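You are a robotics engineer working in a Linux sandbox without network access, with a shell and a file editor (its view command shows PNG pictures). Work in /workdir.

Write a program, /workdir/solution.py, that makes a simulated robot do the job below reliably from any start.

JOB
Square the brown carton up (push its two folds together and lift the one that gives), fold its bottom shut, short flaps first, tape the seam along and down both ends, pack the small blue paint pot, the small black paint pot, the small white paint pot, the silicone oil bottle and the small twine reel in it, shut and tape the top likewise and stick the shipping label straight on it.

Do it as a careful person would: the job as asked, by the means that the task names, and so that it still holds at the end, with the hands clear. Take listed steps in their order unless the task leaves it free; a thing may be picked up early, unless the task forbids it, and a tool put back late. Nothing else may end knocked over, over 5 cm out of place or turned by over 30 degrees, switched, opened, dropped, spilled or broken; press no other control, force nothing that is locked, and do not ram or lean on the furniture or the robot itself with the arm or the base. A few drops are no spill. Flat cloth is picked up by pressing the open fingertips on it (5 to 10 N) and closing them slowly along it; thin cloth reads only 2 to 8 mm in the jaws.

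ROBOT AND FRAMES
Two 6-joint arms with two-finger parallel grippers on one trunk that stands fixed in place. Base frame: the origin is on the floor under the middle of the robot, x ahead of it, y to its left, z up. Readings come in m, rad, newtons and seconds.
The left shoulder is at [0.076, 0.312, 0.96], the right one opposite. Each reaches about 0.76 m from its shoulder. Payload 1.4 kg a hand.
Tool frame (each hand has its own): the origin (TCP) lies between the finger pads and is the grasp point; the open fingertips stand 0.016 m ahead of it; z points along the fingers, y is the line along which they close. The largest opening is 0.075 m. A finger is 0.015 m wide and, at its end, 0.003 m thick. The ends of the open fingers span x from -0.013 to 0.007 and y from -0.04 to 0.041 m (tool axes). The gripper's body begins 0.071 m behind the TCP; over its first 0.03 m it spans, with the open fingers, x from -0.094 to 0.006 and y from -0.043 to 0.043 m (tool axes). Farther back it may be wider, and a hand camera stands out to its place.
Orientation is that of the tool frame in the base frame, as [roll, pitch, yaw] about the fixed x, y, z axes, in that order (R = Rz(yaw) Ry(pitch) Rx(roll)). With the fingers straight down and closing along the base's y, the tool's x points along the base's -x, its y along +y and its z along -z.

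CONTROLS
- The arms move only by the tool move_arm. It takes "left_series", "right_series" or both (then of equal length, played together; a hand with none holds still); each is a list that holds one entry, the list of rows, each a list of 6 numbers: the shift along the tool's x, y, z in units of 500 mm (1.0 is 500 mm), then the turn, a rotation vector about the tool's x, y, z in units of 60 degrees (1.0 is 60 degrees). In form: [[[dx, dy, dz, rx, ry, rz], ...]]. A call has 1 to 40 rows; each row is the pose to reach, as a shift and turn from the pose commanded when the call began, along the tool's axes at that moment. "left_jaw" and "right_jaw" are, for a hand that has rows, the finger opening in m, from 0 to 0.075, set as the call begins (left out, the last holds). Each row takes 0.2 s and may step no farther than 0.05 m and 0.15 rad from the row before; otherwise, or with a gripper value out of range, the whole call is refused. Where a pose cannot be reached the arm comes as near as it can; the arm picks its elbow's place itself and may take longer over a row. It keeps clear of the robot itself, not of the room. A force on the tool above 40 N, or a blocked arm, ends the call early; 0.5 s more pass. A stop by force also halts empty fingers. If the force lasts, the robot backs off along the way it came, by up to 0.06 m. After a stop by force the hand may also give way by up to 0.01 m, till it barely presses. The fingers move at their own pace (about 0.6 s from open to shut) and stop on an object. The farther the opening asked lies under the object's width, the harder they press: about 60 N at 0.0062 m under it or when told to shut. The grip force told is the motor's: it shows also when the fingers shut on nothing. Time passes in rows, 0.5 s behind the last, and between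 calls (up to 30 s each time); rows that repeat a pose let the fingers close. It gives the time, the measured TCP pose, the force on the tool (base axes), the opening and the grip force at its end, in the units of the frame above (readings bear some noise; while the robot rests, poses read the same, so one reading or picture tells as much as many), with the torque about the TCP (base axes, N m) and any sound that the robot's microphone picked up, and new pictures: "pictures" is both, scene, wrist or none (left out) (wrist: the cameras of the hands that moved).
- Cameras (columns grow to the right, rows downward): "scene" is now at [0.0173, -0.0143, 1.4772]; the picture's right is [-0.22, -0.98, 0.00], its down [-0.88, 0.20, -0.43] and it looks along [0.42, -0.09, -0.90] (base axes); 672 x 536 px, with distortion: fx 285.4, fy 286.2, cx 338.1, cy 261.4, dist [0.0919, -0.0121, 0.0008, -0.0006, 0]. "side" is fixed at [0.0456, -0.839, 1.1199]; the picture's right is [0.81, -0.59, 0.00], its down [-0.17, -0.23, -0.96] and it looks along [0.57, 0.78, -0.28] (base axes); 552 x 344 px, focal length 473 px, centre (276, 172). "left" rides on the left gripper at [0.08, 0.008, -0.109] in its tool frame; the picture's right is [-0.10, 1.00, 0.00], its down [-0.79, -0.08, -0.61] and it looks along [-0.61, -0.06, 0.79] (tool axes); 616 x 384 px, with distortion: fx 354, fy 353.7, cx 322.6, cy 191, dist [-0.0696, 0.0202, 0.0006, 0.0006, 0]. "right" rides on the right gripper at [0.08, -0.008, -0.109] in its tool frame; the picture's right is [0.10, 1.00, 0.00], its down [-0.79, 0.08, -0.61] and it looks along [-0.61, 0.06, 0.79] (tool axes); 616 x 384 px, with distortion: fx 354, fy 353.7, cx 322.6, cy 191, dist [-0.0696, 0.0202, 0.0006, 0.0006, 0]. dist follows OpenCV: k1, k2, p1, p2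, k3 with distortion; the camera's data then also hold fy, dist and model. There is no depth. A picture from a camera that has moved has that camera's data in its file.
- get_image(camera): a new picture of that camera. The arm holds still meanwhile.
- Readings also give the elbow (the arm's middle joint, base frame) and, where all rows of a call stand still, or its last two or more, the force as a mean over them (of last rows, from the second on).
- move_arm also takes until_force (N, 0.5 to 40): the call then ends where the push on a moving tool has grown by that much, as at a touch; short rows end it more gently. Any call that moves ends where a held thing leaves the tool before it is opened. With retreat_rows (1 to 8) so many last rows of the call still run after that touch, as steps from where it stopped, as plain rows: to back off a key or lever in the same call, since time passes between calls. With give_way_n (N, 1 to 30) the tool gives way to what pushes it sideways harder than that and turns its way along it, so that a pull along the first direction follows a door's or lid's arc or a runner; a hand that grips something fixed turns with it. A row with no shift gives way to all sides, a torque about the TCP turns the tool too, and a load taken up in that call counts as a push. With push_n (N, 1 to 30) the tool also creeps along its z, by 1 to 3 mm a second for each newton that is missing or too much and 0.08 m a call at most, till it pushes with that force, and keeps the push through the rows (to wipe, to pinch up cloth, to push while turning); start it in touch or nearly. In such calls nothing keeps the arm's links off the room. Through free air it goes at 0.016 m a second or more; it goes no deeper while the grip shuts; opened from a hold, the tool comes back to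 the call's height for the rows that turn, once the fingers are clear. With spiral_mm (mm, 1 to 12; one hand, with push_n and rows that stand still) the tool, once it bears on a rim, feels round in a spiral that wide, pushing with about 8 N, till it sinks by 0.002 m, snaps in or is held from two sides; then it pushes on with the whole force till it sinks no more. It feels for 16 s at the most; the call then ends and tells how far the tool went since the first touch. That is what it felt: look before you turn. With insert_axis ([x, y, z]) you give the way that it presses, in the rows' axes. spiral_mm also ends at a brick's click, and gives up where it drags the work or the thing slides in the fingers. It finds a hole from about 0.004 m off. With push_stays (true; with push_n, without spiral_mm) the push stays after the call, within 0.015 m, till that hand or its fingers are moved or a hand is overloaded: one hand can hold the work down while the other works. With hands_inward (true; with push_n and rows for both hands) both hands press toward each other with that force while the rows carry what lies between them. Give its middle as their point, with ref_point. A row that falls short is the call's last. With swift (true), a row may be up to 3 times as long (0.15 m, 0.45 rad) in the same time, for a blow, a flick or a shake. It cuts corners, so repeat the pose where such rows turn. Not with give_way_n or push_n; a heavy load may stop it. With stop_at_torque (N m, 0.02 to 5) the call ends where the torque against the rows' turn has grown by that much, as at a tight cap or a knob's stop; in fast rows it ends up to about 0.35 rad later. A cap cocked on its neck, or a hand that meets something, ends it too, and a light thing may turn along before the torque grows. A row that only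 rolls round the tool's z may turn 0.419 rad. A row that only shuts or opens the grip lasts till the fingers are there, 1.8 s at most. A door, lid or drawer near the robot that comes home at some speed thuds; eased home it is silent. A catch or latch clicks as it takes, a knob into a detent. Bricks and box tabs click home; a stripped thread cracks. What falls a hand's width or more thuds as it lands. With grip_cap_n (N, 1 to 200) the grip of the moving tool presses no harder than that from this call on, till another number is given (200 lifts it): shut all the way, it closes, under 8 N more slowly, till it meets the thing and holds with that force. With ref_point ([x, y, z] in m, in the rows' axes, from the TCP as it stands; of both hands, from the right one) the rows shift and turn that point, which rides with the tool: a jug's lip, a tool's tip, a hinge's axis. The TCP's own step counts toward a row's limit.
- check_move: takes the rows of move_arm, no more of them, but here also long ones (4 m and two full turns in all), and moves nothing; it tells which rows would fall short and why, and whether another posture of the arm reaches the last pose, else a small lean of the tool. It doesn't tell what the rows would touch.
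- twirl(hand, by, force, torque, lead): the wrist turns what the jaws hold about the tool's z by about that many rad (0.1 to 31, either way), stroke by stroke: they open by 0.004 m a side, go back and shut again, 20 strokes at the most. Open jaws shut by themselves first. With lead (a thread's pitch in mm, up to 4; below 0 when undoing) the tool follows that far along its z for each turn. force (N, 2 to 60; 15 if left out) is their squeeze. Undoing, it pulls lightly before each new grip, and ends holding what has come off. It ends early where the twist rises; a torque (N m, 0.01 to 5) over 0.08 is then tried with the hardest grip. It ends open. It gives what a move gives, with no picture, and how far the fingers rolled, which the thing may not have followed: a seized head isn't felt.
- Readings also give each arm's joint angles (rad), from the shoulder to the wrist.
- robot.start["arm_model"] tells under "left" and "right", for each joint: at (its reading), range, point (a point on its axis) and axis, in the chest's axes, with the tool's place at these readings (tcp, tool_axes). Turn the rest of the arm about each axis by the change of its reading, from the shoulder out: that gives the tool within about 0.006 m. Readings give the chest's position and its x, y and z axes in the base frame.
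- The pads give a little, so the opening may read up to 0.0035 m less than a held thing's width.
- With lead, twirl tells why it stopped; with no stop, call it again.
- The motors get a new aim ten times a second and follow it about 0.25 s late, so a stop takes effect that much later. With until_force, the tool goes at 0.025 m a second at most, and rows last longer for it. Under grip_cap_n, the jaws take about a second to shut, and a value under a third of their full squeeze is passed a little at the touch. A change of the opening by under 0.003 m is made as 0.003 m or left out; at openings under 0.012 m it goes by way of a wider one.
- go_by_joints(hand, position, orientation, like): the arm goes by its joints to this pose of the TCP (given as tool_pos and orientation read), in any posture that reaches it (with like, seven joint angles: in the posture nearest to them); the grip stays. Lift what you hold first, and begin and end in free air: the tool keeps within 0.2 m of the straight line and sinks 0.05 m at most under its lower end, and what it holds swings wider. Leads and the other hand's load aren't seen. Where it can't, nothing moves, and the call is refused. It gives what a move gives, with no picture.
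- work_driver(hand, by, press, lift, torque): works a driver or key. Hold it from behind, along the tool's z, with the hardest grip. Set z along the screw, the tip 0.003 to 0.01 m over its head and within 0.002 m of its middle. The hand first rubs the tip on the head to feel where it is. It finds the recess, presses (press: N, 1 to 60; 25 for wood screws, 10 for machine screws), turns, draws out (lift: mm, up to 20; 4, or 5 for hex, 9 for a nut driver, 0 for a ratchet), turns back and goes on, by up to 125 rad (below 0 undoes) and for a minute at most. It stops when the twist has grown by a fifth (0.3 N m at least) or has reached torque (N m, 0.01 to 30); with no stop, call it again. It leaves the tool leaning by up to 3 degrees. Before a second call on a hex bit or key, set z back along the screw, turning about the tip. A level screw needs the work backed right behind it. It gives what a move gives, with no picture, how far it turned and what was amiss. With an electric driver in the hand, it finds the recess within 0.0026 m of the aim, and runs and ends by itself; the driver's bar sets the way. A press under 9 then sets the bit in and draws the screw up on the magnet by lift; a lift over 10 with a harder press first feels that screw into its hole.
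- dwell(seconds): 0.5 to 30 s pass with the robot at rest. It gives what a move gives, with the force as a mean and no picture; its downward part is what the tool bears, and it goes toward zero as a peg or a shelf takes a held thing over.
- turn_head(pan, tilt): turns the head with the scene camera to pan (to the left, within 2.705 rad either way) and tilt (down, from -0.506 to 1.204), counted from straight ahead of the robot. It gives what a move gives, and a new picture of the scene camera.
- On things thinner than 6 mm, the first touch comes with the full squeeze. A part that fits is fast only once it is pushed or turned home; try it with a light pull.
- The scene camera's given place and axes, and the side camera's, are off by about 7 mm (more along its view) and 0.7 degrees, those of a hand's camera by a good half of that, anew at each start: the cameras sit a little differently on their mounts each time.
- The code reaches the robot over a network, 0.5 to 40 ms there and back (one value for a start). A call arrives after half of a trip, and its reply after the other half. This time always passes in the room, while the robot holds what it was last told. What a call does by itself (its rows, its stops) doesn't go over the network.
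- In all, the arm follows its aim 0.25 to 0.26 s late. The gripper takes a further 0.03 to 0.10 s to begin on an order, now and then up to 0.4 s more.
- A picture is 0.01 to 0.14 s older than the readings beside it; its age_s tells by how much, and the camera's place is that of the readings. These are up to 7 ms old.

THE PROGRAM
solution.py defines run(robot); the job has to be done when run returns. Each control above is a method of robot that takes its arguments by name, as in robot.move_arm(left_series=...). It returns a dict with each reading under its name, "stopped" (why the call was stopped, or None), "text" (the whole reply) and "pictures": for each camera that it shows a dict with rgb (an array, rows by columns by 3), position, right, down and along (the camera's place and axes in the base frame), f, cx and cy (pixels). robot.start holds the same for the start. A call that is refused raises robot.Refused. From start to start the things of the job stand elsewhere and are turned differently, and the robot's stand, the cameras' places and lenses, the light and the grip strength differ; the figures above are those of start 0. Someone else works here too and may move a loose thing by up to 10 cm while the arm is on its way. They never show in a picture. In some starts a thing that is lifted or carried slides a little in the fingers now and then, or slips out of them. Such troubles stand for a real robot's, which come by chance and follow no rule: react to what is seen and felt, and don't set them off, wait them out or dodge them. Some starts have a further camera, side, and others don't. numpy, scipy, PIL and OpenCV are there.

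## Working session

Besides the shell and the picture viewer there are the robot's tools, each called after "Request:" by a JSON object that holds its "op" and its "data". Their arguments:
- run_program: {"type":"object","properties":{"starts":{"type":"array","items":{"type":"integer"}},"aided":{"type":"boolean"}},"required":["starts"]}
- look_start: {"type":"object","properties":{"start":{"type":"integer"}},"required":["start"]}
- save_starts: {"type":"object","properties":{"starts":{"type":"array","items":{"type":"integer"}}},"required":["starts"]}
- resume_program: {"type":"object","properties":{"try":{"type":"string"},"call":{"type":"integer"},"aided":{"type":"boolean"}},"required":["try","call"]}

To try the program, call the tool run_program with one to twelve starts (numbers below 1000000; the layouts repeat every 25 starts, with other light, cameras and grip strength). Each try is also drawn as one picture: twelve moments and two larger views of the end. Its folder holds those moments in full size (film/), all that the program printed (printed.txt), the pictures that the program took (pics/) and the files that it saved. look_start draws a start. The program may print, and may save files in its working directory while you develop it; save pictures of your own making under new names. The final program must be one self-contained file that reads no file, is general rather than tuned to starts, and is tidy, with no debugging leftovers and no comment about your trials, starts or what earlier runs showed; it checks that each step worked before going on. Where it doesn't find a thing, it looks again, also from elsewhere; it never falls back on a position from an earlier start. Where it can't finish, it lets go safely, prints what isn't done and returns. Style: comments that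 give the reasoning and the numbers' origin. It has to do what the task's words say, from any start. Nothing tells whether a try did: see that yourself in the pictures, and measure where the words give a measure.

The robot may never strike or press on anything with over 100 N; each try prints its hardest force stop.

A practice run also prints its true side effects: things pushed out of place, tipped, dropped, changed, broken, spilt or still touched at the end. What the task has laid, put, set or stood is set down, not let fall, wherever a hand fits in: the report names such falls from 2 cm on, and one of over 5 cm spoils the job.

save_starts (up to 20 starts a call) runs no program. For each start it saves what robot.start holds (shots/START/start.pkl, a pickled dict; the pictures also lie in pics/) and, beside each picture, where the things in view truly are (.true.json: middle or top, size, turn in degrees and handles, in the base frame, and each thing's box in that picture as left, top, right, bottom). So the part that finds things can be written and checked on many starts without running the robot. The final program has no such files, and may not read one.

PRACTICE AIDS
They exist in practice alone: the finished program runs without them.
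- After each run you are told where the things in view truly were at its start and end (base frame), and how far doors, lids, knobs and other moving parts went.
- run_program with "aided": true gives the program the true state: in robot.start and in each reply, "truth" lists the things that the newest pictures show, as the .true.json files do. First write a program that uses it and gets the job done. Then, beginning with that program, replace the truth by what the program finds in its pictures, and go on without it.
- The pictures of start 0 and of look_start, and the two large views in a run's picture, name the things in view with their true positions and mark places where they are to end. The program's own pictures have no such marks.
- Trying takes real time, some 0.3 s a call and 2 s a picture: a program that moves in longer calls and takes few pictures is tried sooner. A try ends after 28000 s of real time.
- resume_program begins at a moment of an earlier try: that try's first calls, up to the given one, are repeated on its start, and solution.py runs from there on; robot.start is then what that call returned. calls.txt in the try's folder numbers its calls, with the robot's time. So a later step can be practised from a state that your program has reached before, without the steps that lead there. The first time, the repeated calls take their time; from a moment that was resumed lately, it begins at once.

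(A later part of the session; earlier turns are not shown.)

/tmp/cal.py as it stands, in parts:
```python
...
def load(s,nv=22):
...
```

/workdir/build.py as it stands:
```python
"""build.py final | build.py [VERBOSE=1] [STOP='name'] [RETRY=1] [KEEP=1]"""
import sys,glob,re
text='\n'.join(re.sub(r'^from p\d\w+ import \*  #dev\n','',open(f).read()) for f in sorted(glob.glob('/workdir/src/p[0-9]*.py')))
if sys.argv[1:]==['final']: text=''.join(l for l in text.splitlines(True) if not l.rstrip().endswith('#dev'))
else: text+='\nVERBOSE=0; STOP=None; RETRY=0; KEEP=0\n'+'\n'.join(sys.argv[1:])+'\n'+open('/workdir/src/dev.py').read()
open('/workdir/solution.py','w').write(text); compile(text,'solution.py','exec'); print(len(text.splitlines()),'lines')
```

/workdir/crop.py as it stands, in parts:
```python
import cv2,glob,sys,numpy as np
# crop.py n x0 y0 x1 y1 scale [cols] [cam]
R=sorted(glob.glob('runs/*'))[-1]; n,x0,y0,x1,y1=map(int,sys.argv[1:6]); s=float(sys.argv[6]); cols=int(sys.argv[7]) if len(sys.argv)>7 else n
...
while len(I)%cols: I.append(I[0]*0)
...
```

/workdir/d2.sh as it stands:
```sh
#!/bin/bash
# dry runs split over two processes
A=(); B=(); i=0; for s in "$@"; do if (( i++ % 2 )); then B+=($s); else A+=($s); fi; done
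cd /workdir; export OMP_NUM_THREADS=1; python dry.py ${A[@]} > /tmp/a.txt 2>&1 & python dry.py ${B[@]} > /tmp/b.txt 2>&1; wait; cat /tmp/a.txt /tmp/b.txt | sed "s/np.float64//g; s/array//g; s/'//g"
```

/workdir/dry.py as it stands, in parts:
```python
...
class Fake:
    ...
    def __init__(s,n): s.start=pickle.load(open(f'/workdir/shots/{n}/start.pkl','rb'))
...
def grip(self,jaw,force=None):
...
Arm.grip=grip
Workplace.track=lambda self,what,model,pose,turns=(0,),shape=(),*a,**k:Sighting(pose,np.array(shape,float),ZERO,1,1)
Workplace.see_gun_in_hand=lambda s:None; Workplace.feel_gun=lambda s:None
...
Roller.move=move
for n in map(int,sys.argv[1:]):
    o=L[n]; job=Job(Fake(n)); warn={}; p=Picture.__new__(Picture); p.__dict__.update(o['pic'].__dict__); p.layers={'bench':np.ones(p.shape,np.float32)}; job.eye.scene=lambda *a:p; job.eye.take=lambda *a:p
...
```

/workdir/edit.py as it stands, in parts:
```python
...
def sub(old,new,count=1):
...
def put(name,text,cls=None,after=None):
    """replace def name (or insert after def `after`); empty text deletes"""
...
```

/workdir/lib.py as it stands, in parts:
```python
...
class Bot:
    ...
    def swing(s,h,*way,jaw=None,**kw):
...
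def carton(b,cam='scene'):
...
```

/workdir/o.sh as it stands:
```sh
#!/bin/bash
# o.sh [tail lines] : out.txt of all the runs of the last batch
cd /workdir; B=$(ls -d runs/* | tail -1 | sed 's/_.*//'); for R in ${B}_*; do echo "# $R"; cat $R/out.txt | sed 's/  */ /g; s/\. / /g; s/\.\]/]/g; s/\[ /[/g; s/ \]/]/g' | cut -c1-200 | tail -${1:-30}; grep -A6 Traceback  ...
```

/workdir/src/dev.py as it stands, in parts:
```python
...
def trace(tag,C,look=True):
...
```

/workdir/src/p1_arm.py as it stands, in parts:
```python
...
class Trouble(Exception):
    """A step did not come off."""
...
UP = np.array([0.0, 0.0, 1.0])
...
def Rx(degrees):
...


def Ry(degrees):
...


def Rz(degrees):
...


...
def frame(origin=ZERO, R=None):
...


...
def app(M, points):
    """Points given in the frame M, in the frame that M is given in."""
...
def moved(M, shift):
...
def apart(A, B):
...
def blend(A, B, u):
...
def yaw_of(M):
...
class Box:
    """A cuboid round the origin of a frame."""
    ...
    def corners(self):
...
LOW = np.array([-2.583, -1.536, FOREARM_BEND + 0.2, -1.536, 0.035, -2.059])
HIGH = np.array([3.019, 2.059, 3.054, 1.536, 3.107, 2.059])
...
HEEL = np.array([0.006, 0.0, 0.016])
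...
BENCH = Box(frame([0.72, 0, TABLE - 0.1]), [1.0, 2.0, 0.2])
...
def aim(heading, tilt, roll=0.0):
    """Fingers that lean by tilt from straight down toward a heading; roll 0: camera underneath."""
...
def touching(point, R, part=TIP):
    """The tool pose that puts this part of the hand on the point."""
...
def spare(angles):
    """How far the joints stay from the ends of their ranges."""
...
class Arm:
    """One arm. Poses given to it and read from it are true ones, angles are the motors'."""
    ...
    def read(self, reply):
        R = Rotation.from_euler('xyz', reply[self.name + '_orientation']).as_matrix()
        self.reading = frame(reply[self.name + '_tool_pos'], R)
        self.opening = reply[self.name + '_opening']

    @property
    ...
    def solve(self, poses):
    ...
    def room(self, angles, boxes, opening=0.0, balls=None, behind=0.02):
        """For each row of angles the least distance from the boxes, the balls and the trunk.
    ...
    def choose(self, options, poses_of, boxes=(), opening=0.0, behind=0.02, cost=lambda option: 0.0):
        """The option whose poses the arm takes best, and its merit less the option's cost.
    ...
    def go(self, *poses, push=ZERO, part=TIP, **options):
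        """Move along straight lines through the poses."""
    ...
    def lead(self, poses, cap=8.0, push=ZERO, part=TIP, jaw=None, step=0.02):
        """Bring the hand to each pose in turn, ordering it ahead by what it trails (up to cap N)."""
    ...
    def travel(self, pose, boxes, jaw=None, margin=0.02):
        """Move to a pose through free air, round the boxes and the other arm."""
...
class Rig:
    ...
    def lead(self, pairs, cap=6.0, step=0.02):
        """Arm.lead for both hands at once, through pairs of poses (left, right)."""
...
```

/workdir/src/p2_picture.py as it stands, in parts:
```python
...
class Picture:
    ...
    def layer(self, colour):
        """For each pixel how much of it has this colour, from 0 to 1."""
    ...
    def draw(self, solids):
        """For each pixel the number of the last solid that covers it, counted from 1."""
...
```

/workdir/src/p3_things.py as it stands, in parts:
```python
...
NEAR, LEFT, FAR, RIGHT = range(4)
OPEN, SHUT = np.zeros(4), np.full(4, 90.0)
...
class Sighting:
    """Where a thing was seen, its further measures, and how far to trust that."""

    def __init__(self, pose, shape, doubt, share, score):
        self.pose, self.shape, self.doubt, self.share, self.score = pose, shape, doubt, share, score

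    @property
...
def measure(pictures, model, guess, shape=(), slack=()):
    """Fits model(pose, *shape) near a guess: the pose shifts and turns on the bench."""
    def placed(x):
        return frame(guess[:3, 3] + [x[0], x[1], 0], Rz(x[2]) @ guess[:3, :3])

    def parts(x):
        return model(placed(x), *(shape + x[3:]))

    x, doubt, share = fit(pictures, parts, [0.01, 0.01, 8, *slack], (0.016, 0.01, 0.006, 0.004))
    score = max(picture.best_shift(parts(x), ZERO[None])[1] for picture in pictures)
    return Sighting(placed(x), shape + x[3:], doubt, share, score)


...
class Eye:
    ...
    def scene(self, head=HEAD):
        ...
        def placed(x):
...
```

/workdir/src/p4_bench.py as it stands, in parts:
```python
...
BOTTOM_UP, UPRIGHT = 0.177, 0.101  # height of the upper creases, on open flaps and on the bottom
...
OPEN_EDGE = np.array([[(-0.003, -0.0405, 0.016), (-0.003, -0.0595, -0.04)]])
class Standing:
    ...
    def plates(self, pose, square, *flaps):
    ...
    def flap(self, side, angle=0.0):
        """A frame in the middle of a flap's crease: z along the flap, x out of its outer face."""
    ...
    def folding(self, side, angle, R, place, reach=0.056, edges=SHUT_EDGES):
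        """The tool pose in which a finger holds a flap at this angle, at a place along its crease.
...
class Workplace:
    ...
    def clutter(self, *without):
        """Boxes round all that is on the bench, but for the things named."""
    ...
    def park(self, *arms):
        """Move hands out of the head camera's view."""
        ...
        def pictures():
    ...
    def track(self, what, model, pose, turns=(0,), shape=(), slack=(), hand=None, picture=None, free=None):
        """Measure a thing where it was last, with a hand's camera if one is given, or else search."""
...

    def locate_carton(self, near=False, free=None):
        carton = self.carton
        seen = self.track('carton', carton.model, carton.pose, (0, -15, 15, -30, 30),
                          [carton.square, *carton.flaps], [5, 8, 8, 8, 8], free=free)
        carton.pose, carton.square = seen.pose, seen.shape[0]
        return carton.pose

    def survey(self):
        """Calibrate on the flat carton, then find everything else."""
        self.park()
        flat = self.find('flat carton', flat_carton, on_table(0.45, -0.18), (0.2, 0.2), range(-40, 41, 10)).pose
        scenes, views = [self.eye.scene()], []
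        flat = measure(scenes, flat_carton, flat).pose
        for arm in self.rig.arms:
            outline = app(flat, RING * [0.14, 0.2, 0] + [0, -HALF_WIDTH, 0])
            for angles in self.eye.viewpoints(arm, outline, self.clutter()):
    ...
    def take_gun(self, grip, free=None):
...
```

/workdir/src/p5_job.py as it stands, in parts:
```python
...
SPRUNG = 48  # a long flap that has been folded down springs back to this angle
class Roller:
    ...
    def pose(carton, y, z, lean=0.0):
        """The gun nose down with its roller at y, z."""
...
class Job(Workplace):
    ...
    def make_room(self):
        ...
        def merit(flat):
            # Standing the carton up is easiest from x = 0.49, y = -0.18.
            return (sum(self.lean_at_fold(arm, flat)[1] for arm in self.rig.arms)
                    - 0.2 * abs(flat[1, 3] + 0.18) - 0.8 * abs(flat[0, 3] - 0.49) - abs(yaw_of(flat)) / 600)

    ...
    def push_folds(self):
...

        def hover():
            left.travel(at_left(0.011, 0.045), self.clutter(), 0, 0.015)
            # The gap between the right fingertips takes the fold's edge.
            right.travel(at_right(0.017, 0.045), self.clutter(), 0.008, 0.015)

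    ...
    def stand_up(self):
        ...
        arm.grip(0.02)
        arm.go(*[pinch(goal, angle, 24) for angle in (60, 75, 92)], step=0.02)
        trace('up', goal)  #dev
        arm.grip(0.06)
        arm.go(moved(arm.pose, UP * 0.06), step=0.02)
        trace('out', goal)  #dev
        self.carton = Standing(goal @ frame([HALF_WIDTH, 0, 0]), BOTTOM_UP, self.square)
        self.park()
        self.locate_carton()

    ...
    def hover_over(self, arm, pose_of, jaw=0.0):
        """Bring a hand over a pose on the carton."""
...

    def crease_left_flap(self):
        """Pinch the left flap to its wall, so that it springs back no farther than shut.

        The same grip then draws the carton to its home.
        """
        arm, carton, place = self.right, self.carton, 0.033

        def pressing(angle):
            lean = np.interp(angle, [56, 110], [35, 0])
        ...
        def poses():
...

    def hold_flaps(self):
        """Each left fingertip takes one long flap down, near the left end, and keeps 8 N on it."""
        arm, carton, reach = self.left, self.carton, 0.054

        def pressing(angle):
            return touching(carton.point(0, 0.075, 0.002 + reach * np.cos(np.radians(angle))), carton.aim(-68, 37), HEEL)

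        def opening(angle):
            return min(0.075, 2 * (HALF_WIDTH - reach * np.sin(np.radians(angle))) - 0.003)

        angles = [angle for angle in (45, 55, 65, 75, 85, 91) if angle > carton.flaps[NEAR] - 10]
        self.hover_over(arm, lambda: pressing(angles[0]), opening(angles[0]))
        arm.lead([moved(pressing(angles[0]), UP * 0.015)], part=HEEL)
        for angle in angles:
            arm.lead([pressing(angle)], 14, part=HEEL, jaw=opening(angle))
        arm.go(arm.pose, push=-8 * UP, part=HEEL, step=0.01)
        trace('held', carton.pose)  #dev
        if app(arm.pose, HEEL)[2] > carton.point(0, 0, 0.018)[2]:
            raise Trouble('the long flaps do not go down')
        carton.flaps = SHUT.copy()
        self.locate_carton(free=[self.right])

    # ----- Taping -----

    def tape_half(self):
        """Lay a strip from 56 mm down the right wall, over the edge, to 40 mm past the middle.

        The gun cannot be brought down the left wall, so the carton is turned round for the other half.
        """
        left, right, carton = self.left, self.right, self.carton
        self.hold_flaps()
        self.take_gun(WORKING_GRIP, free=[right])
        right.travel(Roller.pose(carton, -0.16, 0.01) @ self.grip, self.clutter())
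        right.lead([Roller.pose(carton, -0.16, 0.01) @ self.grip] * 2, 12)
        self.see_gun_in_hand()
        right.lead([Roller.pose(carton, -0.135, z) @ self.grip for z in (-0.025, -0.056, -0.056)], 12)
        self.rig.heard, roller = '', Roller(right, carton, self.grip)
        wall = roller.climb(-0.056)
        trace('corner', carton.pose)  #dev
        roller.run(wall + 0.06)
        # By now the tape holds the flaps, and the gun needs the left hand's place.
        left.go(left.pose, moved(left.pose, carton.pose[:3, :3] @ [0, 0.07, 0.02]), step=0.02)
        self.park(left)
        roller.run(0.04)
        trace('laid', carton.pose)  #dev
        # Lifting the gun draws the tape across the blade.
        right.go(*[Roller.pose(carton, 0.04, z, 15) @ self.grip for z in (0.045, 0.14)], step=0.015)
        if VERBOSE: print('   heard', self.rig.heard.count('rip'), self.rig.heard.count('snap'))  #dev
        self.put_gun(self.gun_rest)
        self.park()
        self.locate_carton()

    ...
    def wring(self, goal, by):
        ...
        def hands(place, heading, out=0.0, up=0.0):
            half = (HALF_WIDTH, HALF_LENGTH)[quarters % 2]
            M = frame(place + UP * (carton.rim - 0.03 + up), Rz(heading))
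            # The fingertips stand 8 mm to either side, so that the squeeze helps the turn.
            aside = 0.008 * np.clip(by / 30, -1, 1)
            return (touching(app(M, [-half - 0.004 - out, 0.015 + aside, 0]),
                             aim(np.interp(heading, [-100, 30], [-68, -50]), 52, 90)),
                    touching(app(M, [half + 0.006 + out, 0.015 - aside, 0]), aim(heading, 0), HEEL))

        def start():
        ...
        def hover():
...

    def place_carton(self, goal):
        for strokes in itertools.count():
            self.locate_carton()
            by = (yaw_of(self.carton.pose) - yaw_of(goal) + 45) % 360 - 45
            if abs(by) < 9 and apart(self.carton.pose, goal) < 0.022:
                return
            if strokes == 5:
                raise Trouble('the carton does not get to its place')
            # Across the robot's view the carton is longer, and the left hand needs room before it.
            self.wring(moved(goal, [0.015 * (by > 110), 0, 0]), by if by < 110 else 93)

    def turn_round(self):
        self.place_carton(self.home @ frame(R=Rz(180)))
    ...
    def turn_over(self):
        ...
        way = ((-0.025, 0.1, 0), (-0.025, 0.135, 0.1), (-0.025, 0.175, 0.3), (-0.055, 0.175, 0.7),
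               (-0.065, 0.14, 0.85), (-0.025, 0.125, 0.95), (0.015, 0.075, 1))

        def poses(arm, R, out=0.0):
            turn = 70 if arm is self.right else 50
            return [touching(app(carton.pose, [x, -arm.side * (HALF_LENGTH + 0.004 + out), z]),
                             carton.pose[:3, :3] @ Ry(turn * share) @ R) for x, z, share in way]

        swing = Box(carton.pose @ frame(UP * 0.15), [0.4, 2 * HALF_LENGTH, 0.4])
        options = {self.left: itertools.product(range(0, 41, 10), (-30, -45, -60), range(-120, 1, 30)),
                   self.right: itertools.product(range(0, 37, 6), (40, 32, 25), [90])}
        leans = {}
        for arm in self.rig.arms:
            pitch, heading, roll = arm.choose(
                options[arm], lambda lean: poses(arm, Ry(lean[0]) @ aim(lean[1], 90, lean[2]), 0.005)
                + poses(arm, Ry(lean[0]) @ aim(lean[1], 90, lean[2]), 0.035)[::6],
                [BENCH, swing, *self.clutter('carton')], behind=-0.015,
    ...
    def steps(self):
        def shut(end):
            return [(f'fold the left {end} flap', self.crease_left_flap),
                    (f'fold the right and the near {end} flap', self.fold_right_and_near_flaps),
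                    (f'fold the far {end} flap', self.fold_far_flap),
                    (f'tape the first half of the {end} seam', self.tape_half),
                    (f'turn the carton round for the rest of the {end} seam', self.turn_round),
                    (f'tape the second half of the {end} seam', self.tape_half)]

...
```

```bash
cd /workdir && cat > dryhook.py <<'E'
_ch=Arm.choose
def ch(self,options,poses_of,boxes=(),opening=0.0,behind=0.02,cost=lambda o:0.0):
    options=list(options); r=_ch(self,options,poses_of,boxes,opening,behind,cost)
    if behind==-0.015 and self.side>0:
        for o in [o for o in options if o[0] in (6,18,30)]:
            q=self.solve(poses_of(o)); print(o,(spare(q)*100).round(),[round(self.room(q.clip(LOW,HIGH),b,0,behind=behind).min()*1000) for b in ([],boxes[:1],boxes[1:2],boxes[2:])],(self.room(q.clip(LOW,HIGH),[],0,behind=behind)*1000).round().clip(-99,99))
    return r
Arm.choose=ch
E
./d2.sh 19 | cut -c1-200 | head -12; rm dryhook.py
```

```text
# 19    flip 30 -45 -30 [0.651 0.014]
(6, 40, 90) [ 5. 14. 31. 34. 31. 22. 20.  4.  2.] [123, 61, -22, 43] [99. 99. 99. 99. 99. 99. 99. 99. 99.]
(6, 32, 90) [16. 22. 38. 55. 49. 39. 39. 11. 27.] [118, 63, -31, 88] [99. 99. 99. 99. 99. 99. 99. 99. 99.]
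(6, 25, 90) [19. 32. 47. 71. 63. 52. 54. 23. 44.] [101, 65, -31, 101] [99. 99. 99. 99. 99. 99. 99. 99. 99.]
(18, 40, 90) [ 20.  29.  46.  17.  14.  -0. -14.  20. -32.] [124, 15, -23, 60] [99. 99. 99. 99. 99. 99. 99. 99. 99.]
(18, 32, 90) [ 27.  36.  53.  35.  29.  15.   8.  25. -12.] [121, 71, -33, 95] [99. 99. 99. 99. 99. 99. 99. 99. 99.]
(18, 25, 90) [37. 45. 61. 48. 41. 26. 22. 33.  9.] [118, 76, -46, 118] [99. 99. 99. 99. 99. 99. 99. 99. 99.]
(30, 40, 90) [ 35.  44.  41.  -0.  -4. -28. -41.  35. -43.] [125, 9, -21, 77] [99. 99. 99. 99. 99. 99. 99. 99. 99.]
(30, 32, 90) [ 42.  51.  64.  14.   8. -13. -35.  41. -36.] [127, 23, -35, 90] [99. 99. 99. 99. 99. 99. 99. 99. 99.]
(30, 25, 90) [ 50.  59.  76.  25.  18.  -2. -31.  48. -31.] [131, 34, -37, 81] [99. 99. 99. 99. 99. 99. 99. 99. 99.]
   flip 6 25 90 [ 0.19  -0.031]
    {push_folds:1443 room: 1, <lambda>:1509 lean: -16, hold_flaps:1599 lean: -14, hold_flaps:1601 lean: -12, hover:1662 lean: -27, wring:1668 lean: -23, wring:1677 lean: -17, wring:1668 room: 3, turn_
```

```bash
cd /workdir && python - <<'E'
from edit import *
s=open('src/p5_job.py').read(); a=s.index("        swing = Box(carton.pose"); b=s.index("        def hover():\n            for arm in self.rig.arms:\n                arm.travel(poses")
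s=s[:a]+'''        def lean(arm, headings, roll):
            # At these headings the hands and their cameras stay out of the carton's swing.
            return arm.choose([Ry(pitch) @ aim(heading, 90, roll) for heading in headings for pitch in (12, 18, 6, 24)],
                              lambda R: poses(arm, R) + poses(arm, R, 0.035)[:1], [BENCH, *self.clutter('carton')])[0]

        leans = {self.left: lean(self.left, [-45], -30), self.right: lean(self.right, [40, 36, 32], 90)}
        print('   flip', np.round(self.left.chosen, 3), np.round(self.right.chosen, 3))  #dev

'''+s[b:]
open('src/p5_job.py','w').write(s)
sub("touching(app(M, [half + 0.006 + out, 0.015 - aside, 0]), aim(heading, 0), HEEL))","touching(app(M, [half + 0.006 + out, 0.015 - aside, 0.01]), aim(heading, 0), HEEL))")
E
python build.py;  ./d2.sh 0 2 19 20 | cut -c1-400; python build.py VERBOSE=2 "STOP='tape the first half of the bottom seam'"
```

```text
1837 lines
# 0    flip [0.16  0.029] [0.159 0.063]
    {hover:1662 lean: -29, wring:1668 lean: -25, wring:1677 lean: -19}
# 19    flip [0.582 0.   ] [0.136 0.065]
    {push_folds:1443 room: 1, <lambda>:1509 lean: -16, hold_flaps:1599 lean: -14, hold_flaps:1601 lean: -12, hover:1662 lean: -28, wring:1668 lean: -24, wring:1677 lean: -18, wring:1668 room: 5, hover:1722 room: 0, turn_over:1725 room: 0, turn_over:1730 room: -17}
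# 2    flip [0.247 0.029] [0.124 0.063]
    {push_folds:1443 room: -8, <lambda>:1509 lean: -11, hold_flaps:1599 lean: -9, hover:1662 lean: -29, wring:1668 lean: -24, wring:1677 lean: -18}
# 20    flip [0.444 0.013] [0.159 0.063]
    {push_folds:1443 room: -4, hover:1662 lean: -29, wring:1668 lean: -25, wring:1677 lean: -19, wring:1668 room: 1}
1838 lines
```

Request:
{"op": "resume_program", "data": {"try": "074_start0", "call": 114, "aided": true}}

```text
start 0: the program ran to its end; ended at 349 s after 125 calls; force stops 0; side effects: none; picture: runs/076_start0/film.png
truly, at the start (base frame, m): brown carton middle [0.503, -0.131, 0.742], turned -96.0 degrees; small blue paint pot middle [0.487, 0.254, 0.776], turned -89.0 degrees; brown carton inside top [0.459, -0.126, 0.821], turned -96.0 degrees; small black paint pot middle [0.499, 0.177, 0.776], turned -81.0 degrees; small white paint pot middle [0.512, 0.1, 0.776], turned -73.0 degrees; silicone oil bottle middle [0.413, 0.209, 0.783], turned -81.0 degrees; small twine reel middle [0.428, 0.12, 0.772], turned 99.0 degrees; shipping label middle [0.621, 0.033, 0.815], turned -87.0 degrees; brown carton left bottom flap middle [0.42, -0.095, 0.748], turned to 0.0 degrees (shut 90.0, open 0.0); brown carton front bottom flap middle [0.414, -0.122, 0.742], turned to 0.0 degrees (shut 90.0, open 0.0); brown carton back bottom flap middle [0.397, -0.276, 0.751], turned to 0.0 degrees (shut 90.0, open 0.0); brown carton left wall middle [0.506, -0.104, 0.748], turned to 2.0 degrees (shut 90.0, open 0.0); brown carton right bottom flap middle [0.398, -0.303, 0.744], turned to -0.0 degrees (shut 90.0, open 0.0); brown carton back wall middle [0.487, -0.285, 0.751], turned to 178.0 degrees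 (shut 90.0, open 0.0); brown carton right wall middle [0.484, -0.313, 0.744], turned to 2.0 degrees (shut 90.0, open 0.0); brown carton left top flap middle [0.592, -0.113, 0.748], turned to 0.0 degrees (shut 90.0, open 0.0)
truly, at the end (base frame, m): brown carton middle [0.421, -0.166, 0.869], turned -94.0 degrees; small blue paint pot middle [0.487, 0.254, 0.776], turned -89.0 degrees; brown carton inside top [0.5, -0.172, 0.913], turned -94.0 degrees; small black paint pot middle [0.499, 0.177, 0.776], turned -81.0 degrees; small white paint pot middle [0.512, 0.1, 0.776], turned -73.0 degrees; silicone oil bottle middle [0.413, 0.209, 0.783], turned -81.0 degrees; small twine reel middle [0.428, 0.12, 0.772], turned 99.0 degrees; shipping label middle [0.621, 0.033, 0.815], turned -87.0 degrees; red tape gun middle [0.365, -0.741, 0.769], turned -1.0 degrees; brown carton right bottom flap middle [0.493, -0.263, 0.95], turned to 28.4 degrees (shut 90.0, open 0.0); brown carton right wall middle [0.491, -0.282, 0.869], turned to 87.5 degrees (shut 90.0, open 0.0)
truly, parts that move: brown carton left bottom flap turns from 90 (shut) to 0 (open) degrees: 0 at the start, 0 to 172 on the way, 101.6 at the end; brown carton front bottom flap turns from 90 (shut) to 0 (open) degrees: 0 at the start, -9.3 to 2.1 on the way, 0 at the end; brown carton back bottom flap turns from 90 (shut) to 0 (open) degrees: 0 at the start, -28.4 to 0.3 on the way, -7.3 at the end; brown carton left wall turns from 90 (shut) to 0 (open) degrees: 2 at the start, 2 to 92.4 on the way, 87.5 at the end; brown carton right bottom flap turns from 90 (shut) to 0 (open) degrees: -0 at the start, -0 to 57.3 on the way, 28.4 at the end; brown carton back wall turns from 90 (shut) to 0 (open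) degrees: 178 at the start, 87.6 to 178 on the way, 92.5 at the end; brown carton right wall turns from 90 (shut) to 0 (open) degrees: 2 at the start, 2 to 92.4 on the way, 87.5 at the end; brown carton left top flap turns from 90 (shut) to 0 (open) degrees: 0 at the start, 0 to 0.1 on the way, 0.1 at the end
```

```bash
cd /workdir && ./o.sh 60; python3 crop.py 15 130 20 450 330 0.65 5
```

```text
# runs/076_start0
resumed /workdir/runs/074_start0/ck03.pkl
== 114 t0 (0s) stand it up
 tilt 46 [0.164 0.031]
 115 see carton [0.466 -0.174] 2 [76] 0.94 0.89 0.7 e [-1 15] 1 
 117 see carton [0.467 -0.174] 2 [76] 0.99 0.71 0.9 e [-0 15] 1 lw=78
 124 tip 20 r [46 11 229] o2 F[0 1 -1] bb=-18 lw=70 c[0.468 -0.17 0.784] t21
 126 tip 36 r [3 2 256] o2 F[0 0 -1] bb=-15 lw=70 c[0.389 -0.182 0.809] t32
 128 tip 45 r [-32 -2 274] o2 F[-1 0 -1] bb=-18 lw=70 c[0.309 -0.188 0.831] t46
 131 up r [165 -2 215] o20 F[-3 -0 -1] lw=70 c[0.401 -0.185 0.869] t90
 134 out r [167 -2 279] o60 F[-4 -0 -2] bb=-7 lw=70 c[0.402 -0.184 0.869] t90
 136 UNSURE carton [0.478 -0.224] 3 [77 0 0 -5 0] 0.20 0.63 10.0 e 
 136 see carton [0.474 -0.194] 2 [72 0 0 -8 -2] 0.97 0.92 1.0 e 
== 136 t237 (25s) fold the left bottom flap
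 137 see carton [0.473 -0.194] 2 [72 0 0 -9 -2] 0.96 0.91 1.0 e 
 139 UNSURE carton [0.473 -0.194] 2 [72 -1 1 -1 -0] 0.97 0.71 5.2 e [-5 14] bb=-7 lw=70
 139 UNSURE carton [0.473 -0.194] 2 [72 -3 1 -1 -0] 0.97 0.71 5.1 e [-5 14] bb=-7 lw=70
 141 see carton [0.473 -0.194] 2 [72 0 0 -9 -2] 0.98 0.92 0.9 e 
 152 56 r [-31 99 231] o74 F[-0 1 9] bb=-7 fb=-6 lb=47 ft=3 lw=82 c[0.39 -0.212 0.869] t90
 162 128 r [-32 112 144] o75 F[-2 -2 2] bb=-7 fb=-1 lb=132 bt=1 lw=87 c[0.384 -0.186 0.869] t90
 168 pinched r [-31 115 140] o8 F[1 -0 3] bb=-7 fb=-1 lb=172 lw=83 c[0.379 -0.181 0.869] t90
 176 out r [-41 96 273] o60 F[-2 -0 -1] bb=-7 fb=-1 lb=134 lw=86 c[0.377 -0.233 0.869] t90
== 176 t283 (60s) fold the right and the near bottom flap
 177 see carton [0.453 -0.223] 2 [88 0 100 0 0] 0.97 0.52 0.9 e [-3 13] bb=-7 fb=-1 lb=134 lw=86
 179 see carton [0.452 -0.223] 1 [88 -0 100 -11 -4] 1.00 0.92 0.9 e [-4 13] bb=-7 fb=-1 lb=134 lw=86
 189 half r [37 -66 205] o0 F[0 -0 3] bb=-7 fb=-1 lb=109 rb=51 c[0.377 -0.217 0.869] t90
 196 down r [45 -51 177] o0 F[-1 -4 9] bb=-7 fb=-1 lb=102 rb=40 bt=1 c[0.379 -0.184 0.869] t90
 197 UNSURE carton [0.459 -0.222] 6 [88 0 100 -0 90] 0.12 0.46 9.9 e [1 -46] bb=-7 fb=-1 lb=102 rb=40 bt=1
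 197 see carton [0.453 -0.164] 6 [91 -1 100 -12 90] 0.99 0.85 0.8 e [-5 12] bb=-7 fb=-1 lb=102 rb=40 bt=1
 208 half l [-44 33 251] o0 F[-8 9 13] r [38 -117 175] o0 F[1 -5 6] bb=-7 fb=1 lb=102 rb=40 rt=2 lw=92 c[0.424 -0.18 0.868] t91
 215 down l [-31 25 246] o0 F[-11 12 23] r [46 -125 174] o0 F[6 -5 6] bb=-7 fb=1 lb=102 rb=40 rt=2 lw=92 c[0.44 -0.183 0.865] t90
== 218 t329 (97s) fold the far bottom flap
 219 UNSURE carton [0.451 -0.166] 5 [90 48 100 -2 90] 0.31 0.66 5.9 e [-52 9] bb=-7 lb=102 rb=28 rt=2 lw=88
 219 see carton [0.487 -0.16] -3 [86 48 100 -0 90] 0.79 0.80 0.9 e [-16 15] bb=-7 lb=102 rb=28 rt=2 lw=88
 221 see carton [0.486 -0.16] -3 [86 48 100 1 90] 0.97 0.77 0.9 e [-16 16] bb=-7 lb=102 rb=28 bt=7 lw=88
 231 half r [35 2 210] o0 F[2 1 -1] bb=-7 lb=102 rb=28 bt=5 lw=88 c[0.421 -0.166 0.869] t90
 237 down r [33 2 177] o0 F[-2 0 -1] bb=-7 lb=102 rb=28 bt=5 lw=88 c[0.421 -0.166 0.869] t90
== 239 t349 (110s) tape the first half of the bottom seam
239 349.4 s move_arm
```

View /workdir/v/m.png

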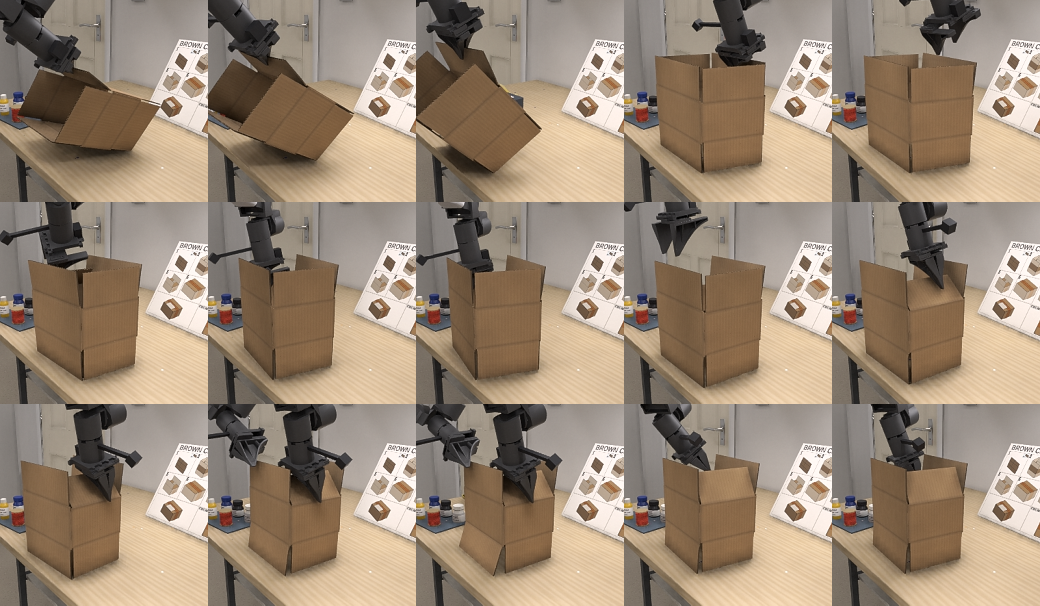

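```bash
cd /workdir && python - <<'E'
from edit import *
sub("""        self.opening = reply[self.name + '_opening']
""","""        self.opening, self.squeeze = reply[self.name + '_opening'], reply[self.name + '_finger_force']
""")
put('locate_carton','''
    def locate_carton(self, near=False, free=None):
        """With a hand near it, less of the carton is seen, so its shape is then taken as known."""
        carton, picture = self.carton, self.eye.scene()
        for _ in range(2):
            seen = self.track('carton', carton.model, carton.pose, (0, -15, 15, -30, 30), [carton.square, *carton.flaps],
                              [1] * 5 if near else [5, 6, 6, 6, 6], picture=picture, free=free)
            carton.pose, carton.square, carton.flaps, picture = seen.pose, seen.shape[0], seen.shape[1:], seen.pictures[0]
            missed = [side for side in range(4) if carton.stands_open(side, picture)]
            if not missed:
                break
            print('   OPEN', missed)  #dev
            carton.flaps[missed] = 0
        return carton.pose
''',cls='Workplace')
sub("""    def __init__(self, pose, shape, doubt, share, score):
        self.pose, self.shape, self.doubt, self.share, self.score = pose, shape, doubt, share, score
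""","""    def __init__(self, pictures, pose, shape, doubt, share, score):
        self.pictures, self.pose, self.shape = pictures, pose, shape
        self.doubt, self.share, self.score = doubt, share, score
""")
sub("return Sighting(placed(x)","return Sighting(pictures, placed(x)")
put('stands_open','''
    def stands_open(self, side, picture):
        """Whether a flap that is taken to be folded shows where only an open one would."""
        expected, with_it = (picture.draw([plate.corners() for plate in self.plates(self.pose, self.square, *flaps)])
                             for flaps in (self.flaps, self.flaps * (np.arange(4) != side)))
        only = (with_it > 0) & (cv2.dilate(expected, np.ones((7, 7))) == 0) & ~picture.hidden
        return self.flaps[side] > 30 and only.sum() > 25 and picture.layer('card')[only].mean() > 0.65
''',cls='Standing',after='box')
s=open('src/p5_job.py').read(); a=s.index("    def crease_left_flap"); b=s.index("    def hold_flaps")
s=s[:a]+'''    def crease_flap(self, side):
        """Fold a short flap on down into the carton, so far that it springs back only to shut."""
        arm, carton, k = self.right, self.carton, 1 if side == LEFT else -1

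        def pressing(angle):
            lean = np.interp(angle, [56, 110], [35, 0])
            R = carton.flap(side)[:3, :3] @ Rz(-90 * k) @ Rx(lean * k) @ aim(0, 10)
            return carton.folding(side, angle, R, 0.033 * k, edges=OPEN_EDGE * [1, k, 1])

        self.hover_over(arm, lambda: pressing(-8), 0.075)
        arm.lead([moved(pressing(-8), UP * 0.012)] + [pressing(angle) for angle in range(-8, 57, 8)], 9)
        trace('56', carton.pose)  #dev
        arm.lead([pressing(angle) for angle in range(64, 129, 8)], 12)
        trace('128', carton.pose)  #dev
        # The other finger comes down outside the wall. 16 mm between them make 160 degrees.
        astride = touching(app(carton.flap(side), [-0.008, 0.033 * k, -0.036]), pressing(128)[:3, :3])
        for share in (0.25, 0.5, 0.75, 1):
            arm.lead([blend(pressing(128), astride, share)], 12, jaw=0.075 - 0.05 * share)
        arm.grip(0.016)
        trace(f'pinched {arm.squeeze}', carton.pose)  #dev
        arm.grip(0.04)
        trace(f'loose {arm.squeeze}', carton.pose, False)  #dev
        arm.go(moved(arm.pose, UP * 0.02), jaw=0.06, step=0.01)
        arm.go(moved(arm.pose, UP * 0.12), step=0.02)
        trace('out', carton.pose)  #dev
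        carton.flaps[side] = 95

    def fold(self, arm, side, poses, let_go=True):
        """Take a flap down through poses that lie 8 degrees apart."""
        arm.lead([moved(poses[0], UP * 0.012), *poses[:-5]], 10)
        trace('half', self.carton.pose)  #dev
        arm.lead(poses[-5:], 15)
        trace('down', self.carton.pose)  #dev
        down = arm.pose[2, 3] < poses[-1][2, 3] + 0.022
        if let_go or not down:
            arm.go(poses[-6], moved(poses[-9], UP * 0.06), step=0.02)
        if not down:
            raise Trouble('a flap does not go down')
        self.carton.flaps[side] = SPRUNG if let_go else 90

    def hold_right_flap(self):
        """Over the packed things the right flap cannot be creased, so the right hand holds it shut."""
        carton = self.carton

        def poses():
            # At the end the hand swings round to the right, out of the near flap's way.
            first, last = frame(R=carton.aim(-40, 17, -120)), frame(R=carton.aim(35, 18, -55))
            return ([carton.folding(RIGHT, angle, first[:3, :3], 0.035) for angle in range(-8, 89, 8)]
                    + [touching(app(carton.flap(RIGHT, angle), [0, 0.035, 0.056]), blend(first, last, share)[:3, :3])
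                       for angle, share in ((92, 0.5), (96, 1))])

        self.hover_over(self.right, lambda: poses()[0])
        self.fold(self.right, RIGHT, poses(), let_go=False)

    def fold_near_flap(self):
        left, right, carton = self.left, self.right, self.carton

        def poses():
            return [carton.folding(NEAR, angle, carton.aim(-80, 52, -90), -0.045) for angle in (*range(-8, 89, 8), 92, 92)]

        if carton.flaps[RIGHT] > 60:
            self.park(right)
            self.hover_over(left, lambda: poses()[0])
            self.fold(left, NEAR, poses())
        else:
            self.hold_right_flap()
            self.locate_carton(True, free=[left])
            left.travel(moved(poses()[0], UP * 0.035), self.clutter(), 0, 0.015)
            self.fold(left, NEAR, poses())
            right.go(moved(right.pose, [0, -0.02, 0.12]))
        self.park(left)

    def fold_far_flap(self):
        arm, carton = self.right, self.carton

        def poses():
            # As the flap comes down, the hand rights itself to stay clear of the near flap.
            return ([carton.folding(FAR, angle, carton.aim(-10, 38, -90), 0) for angle in range(-16, 57, 8)]
                    + [carton.folding(FAR, angle, carton.aim(-10, 66 - angle / 2, -90), 0, 0.05)
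                       for angle in (64, 72, 80, 88, 92, 92)])

        self.hover_over(arm, lambda: poses()[0])
        self.fold(arm, FAR, poses())

    def fold_flaps(self):
        """Fold those flaps that stand open, the short ones first."""
        carton = self.carton
        steps = [(LEFT, lambda: self.crease_flap(LEFT)), (RIGHT, lambda: self.crease_flap(RIGHT)),
                 (NEAR, self.fold_near_flap), (FAR, self.fold_far_flap)]
        for side, step in steps:
            if carton.flaps[side] < 30 and (side != RIGHT or carton.rim == BOTTOM_UP):
                self.place_carton(self.home, 0.035)
                step()
                self.park()
                self.locate_carton()
                if carton.flaps[side] < 30:
                    raise Trouble('a flap still stands open')

'''+s[b:]
s=s.replace("""            return [(f'fold the left {end} flap', self.crease_left_flap),
                    (f'fold the right and the near {end} flap', self.fold_right_and_near_flaps),
                    (f'fold the far {end} flap', self.fold_far_flap),
""","""            return [(f'fold the {end} flaps', self.fold_flaps),
""")
s=s.replace("""        carton.flaps = SHUT.copy()
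        self.locate_carton(free=[self.right])
""","""        carton.flaps = SHUT.copy()
        self.locate_carton(True, free=[self.right])
        if carton.flaps.min() < 30:
            raise Trouble('a flap still stands open')
""")
s=s.replace("""        self.hold_flaps()
        self.take_gun(""","""        self.fold_flaps()
        self.place_carton(self.home, 0.025)
        self.hold_flaps()
        self.take_gun(""")
s=s.replace("""            return (touching(app(M, [-half - 0.004 - out, 0.015 + aside, 0]),
                             aim(np.interp(heading, [-100, 30], [-68, -50]), 52, 90)),
                    touching(app(M, [half + 0.006 + out, 0.015 - aside, 0.01]), aim(heading, 0), HEEL))
""","""            near, far = app(M, [[-half - 0.004 - out, 0.015 + aside, 0], [half + 0.006 + out, 0.015 - aside, 0.01]])
            # Upright, the right hand can follow a quarter turn; leaning, it stays clear of open flaps.
            return (touching(near, aim(np.interp(heading, [-100, 30], [-68, -50]), 52, 90)),
                    touching(far, aim(heading, 0), HEEL) if by > 45 else touching(far, aim(50, 45, 90)))
""")
s=s.replace("""    def place_carton(self, goal):
        for strokes in itertools.count():
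            self.locate_carton()
            by = (yaw_of(self.carton.pose) - yaw_of(goal) + 45) % 360 - 45
            if abs(by) < 9 and apart(self.carton.pose, goal) < 0.022:
                return
""","""    def place_carton(self, goal, near_enough=0.022):
        for strokes in itertools.count():
            self.locate_carton()
            by = (yaw_of(self.carton.pose) - yaw_of(goal) + 45) % 360 - 45
            # The same tolerance holds for the middle and for what the turn does 0.15 m from it.
            if max(apart(self.carton.pose, goal), 0.15 * np.radians(abs(by))) < near_enough:
                return
""")
s=s.replace("""by if by < 110 else 93)
""","""by if by < 110 else 93)
            self.park()
""")
open('src/p5_job.py','w').write(s)
s=open('dry.py').read(); s=s.replace("Sighting(pose,","Sighting([None],pose,").replace("for n in map(int","Standing.stands_open=lambda *a:False\nfor n in map(int"); open('dry.py','w').write(s)
E
python build.py;  ./d2.sh 0 19 | cut -c1-500; python build.py VERBOSE=2 "STOP='tape the first half of the bottom seam'"; python - <<'E'
import pickle,glob
for f in glob.glob('/workdir/runs/076*/ck04.pkl'):
    c=pickle.load(open(f,'rb')); print(c['n'],c['name'])
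E
```

```text
1879 lines
# 0    flip [0.16  0.029] [0.159 0.063]
    {hover:1704 lean: -29, wring:1710 lean: -25, wring:1719 lean: -19}
# 19    flip [0.582 0.   ] [0.136 0.065]
    {push_folds:1458 room: 1, <lambda>:1524 lean: -16, hold_flaps:1636 lean: -14, hold_flaps:1638 lean: -12, hover:1704 lean: -28, wring:1710 lean: -24, wring:1719 lean: -18, hover:1705 room: 4, wring:1710 room: 5, hover:1766 room: 0, turn_over:1769 room: 0, turn_over:1774 room: -17}
1880 lines
136 fold the left bottom flap
```

Request:
{"op": "resume_program", "data": {"try": "076_start0", "call": 136, "aided": true}}

```text
start 0: the program ran to its end; ended at 262 s after 29 calls; force stops 0; side effects: pk carton left is still touched; pk carton left bottom is still touched; picture: runs/077_start0/film.png
truly, at the start (base frame, m): brown carton middle [0.503, -0.131, 0.742], turned -96.0 degrees; small blue paint pot middle [0.487, 0.254, 0.776], turned -89.0 degrees; brown carton inside top [0.459, -0.126, 0.821], turned -96.0 degrees; small black paint pot middle [0.499, 0.177, 0.776], turned -81.0 degrees; small white paint pot middle [0.512, 0.1, 0.776], turned -73.0 degrees; silicone oil bottle middle [0.413, 0.209, 0.783], turned -81.0 degrees; small twine reel middle [0.428, 0.12, 0.772], turned 99.0 degrees; shipping label middle [0.621, 0.033, 0.815], turned -87.0 degrees; brown carton left bottom flap middle [0.42, -0.095, 0.748], turned to 0.0 degrees (shut 90.0, open 0.0); brown carton front bottom flap middle [0.414, -0.122, 0.742], turned to 0.0 degrees (shut 90.0, open 0.0); brown carton back bottom flap middle [0.397, -0.276, 0.751], turned to 0.0 degrees (shut 90.0, open 0.0); brown carton left wall middle [0.506, -0.104, 0.748], turned to 2.0 degrees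 (shut 90.0, open 0.0); brown carton right bottom flap middle [0.398, -0.303, 0.744], turned to -0.0 degrees (shut 90.0, open 0.0); brown carton back wall middle [0.487, -0.285, 0.751], turned to 178.0 degrees (shut 90.0, open 0.0); brown carton right wall middle [0.484, -0.313, 0.744], turned to 2.0 degrees (shut 90.0, open 0.0); brown carton left top flap middle [0.592, -0.113, 0.748], turned to 0.0 degrees (shut 90.0, open 0.0)
truly, at the end (base frame, m): brown carton middle [0.371, -0.175, 0.869], turned -102.0 degrees; small blue paint pot middle [0.487, 0.254, 0.776], turned -89.0 degrees; brown carton inside top [0.448, -0.191, 0.914], turned -102.0 degrees; small black paint pot middle [0.499, 0.177, 0.776], turned -81.0 degrees; small white paint pot middle [0.512, 0.1, 0.776], turned -73.0 degrees; silicone oil bottle middle [0.413, 0.209, 0.783], turned -81.0 degrees; small twine reel middle [0.428, 0.12, 0.772], turned 99.0 degrees; shipping label middle [0.621, 0.033, 0.815], turned -87.0 degrees; brown carton left bottom flap middle [0.463, -0.11, 0.881], turned to 152.8 degrees (shut 90.0, open 0.0); brown carton left wall middle [0.468, -0.093, 0.869], turned to 84.6 degrees (shut 90.0, open 0.0); brown carton left top flap middle [0.468, -0.093, 0.783], turned to 0.1 degrees (shut 90.0, open 0.0); brown carton front bottom flap middle [0.37, -0.175, 0.959], turned to -1.2 degrees (shut 90.0, open 0.0); brown carton front top flap middle [0.371, -0.175, 0.779], turned to 1.0 degrees (shut 90.0, open 0.0); brown carton back wall middle [0.523, -0.22, 0.869], turned to 95.4 degrees (shut 90.0, open 0.0); brown carton back bottom flap middle [0.527, -0.221, 0.959], turned to -7.2 degrees (shut 90.0, open 0.0); brown carton back top flap middle [0.522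, -0.22, 0.779], turned to 0.6 degrees (shut 90.0, open 0.0)
truly, parts that move: brown carton left bottom flap turns from 90 (shut) to 0 (open) degrees: 0 at the start, 0 to 152.8 on the way, 152.8 at the end; brown carton front bottom flap turns from 90 (shut) to 0 (open) degrees: 0 at the start, -8.7 to 0.5 on the way, -1.2 at the end; brown carton back bottom flap turns from 90 (shut) to 0 (open) degrees: 0 at the start, -28.4 to 0.3 on the way, -7.2 at the end; brown carton left wall turns from 90 (shut) to 0 (open) degrees: 2 at the start, 2 to 87.4 on the way, 84.6 at the end; brown carton right bottom flap turns from 90 (shut) to 0 (open) degrees: -0 at the start, -0 to 0.1 on the way, 0.1 at the end; brown carton back wall turns from 90 (shut) to 0 (open) degrees: 178 at the start, 92.6 to 178 on the way, 95.4 at the end; brown carton right wall turns from 90 (shut) to 0 (open) degrees: 2 at the start, 2 to 87.2 on the way, 84.6 at the end; brown carton left top flap turns from 90 (shut) to 0 (open) degrees: 0 at the start, 0 to 0.1 on the way, 0.1 at the end
```

```bash
cd /workdir && ./o.sh 60
```

```text
# runs/077_start0
resumed /workdir/runs/076_start0/ck04.pkl
== 136 t0 (0s) fold the bottom flaps
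 137 see carton [0.474 -0.194] 2 [72 0 0 -8 -2] 0.96 0.91 1.0 e 
 138 see carton [0.473 -0.194] 2 [72 0 0 -9 -2] 0.97 0.91 1.0 e 
 140 see carton [0.473 -0.194] 2 [72 0 0 -9 -2] 0.99 0.72 1.5 e [-5 14] bb=-7 lw=70
 151 56 r [-28 103 238] o74 F[0 1 9] bb=-7 fb=-8 lb=46 ft=2 lw=80 c[0.395 -0.203 0.869] t90
 161 128 r [-30 112 144] o75 F[-0 -0 3] bb=-7 fb=-1 lb=131 bt=1 lw=87 c[0.386 -0.185 0.869] t90
FAILED 165 a move was stopped: stopped in row 1 (right hand): the held thing left the tool; the commanded pose is now the measured one ['fold_flaps:1618', '<lambda>:1613', 'crease_flap:1543', 'lead:44
```

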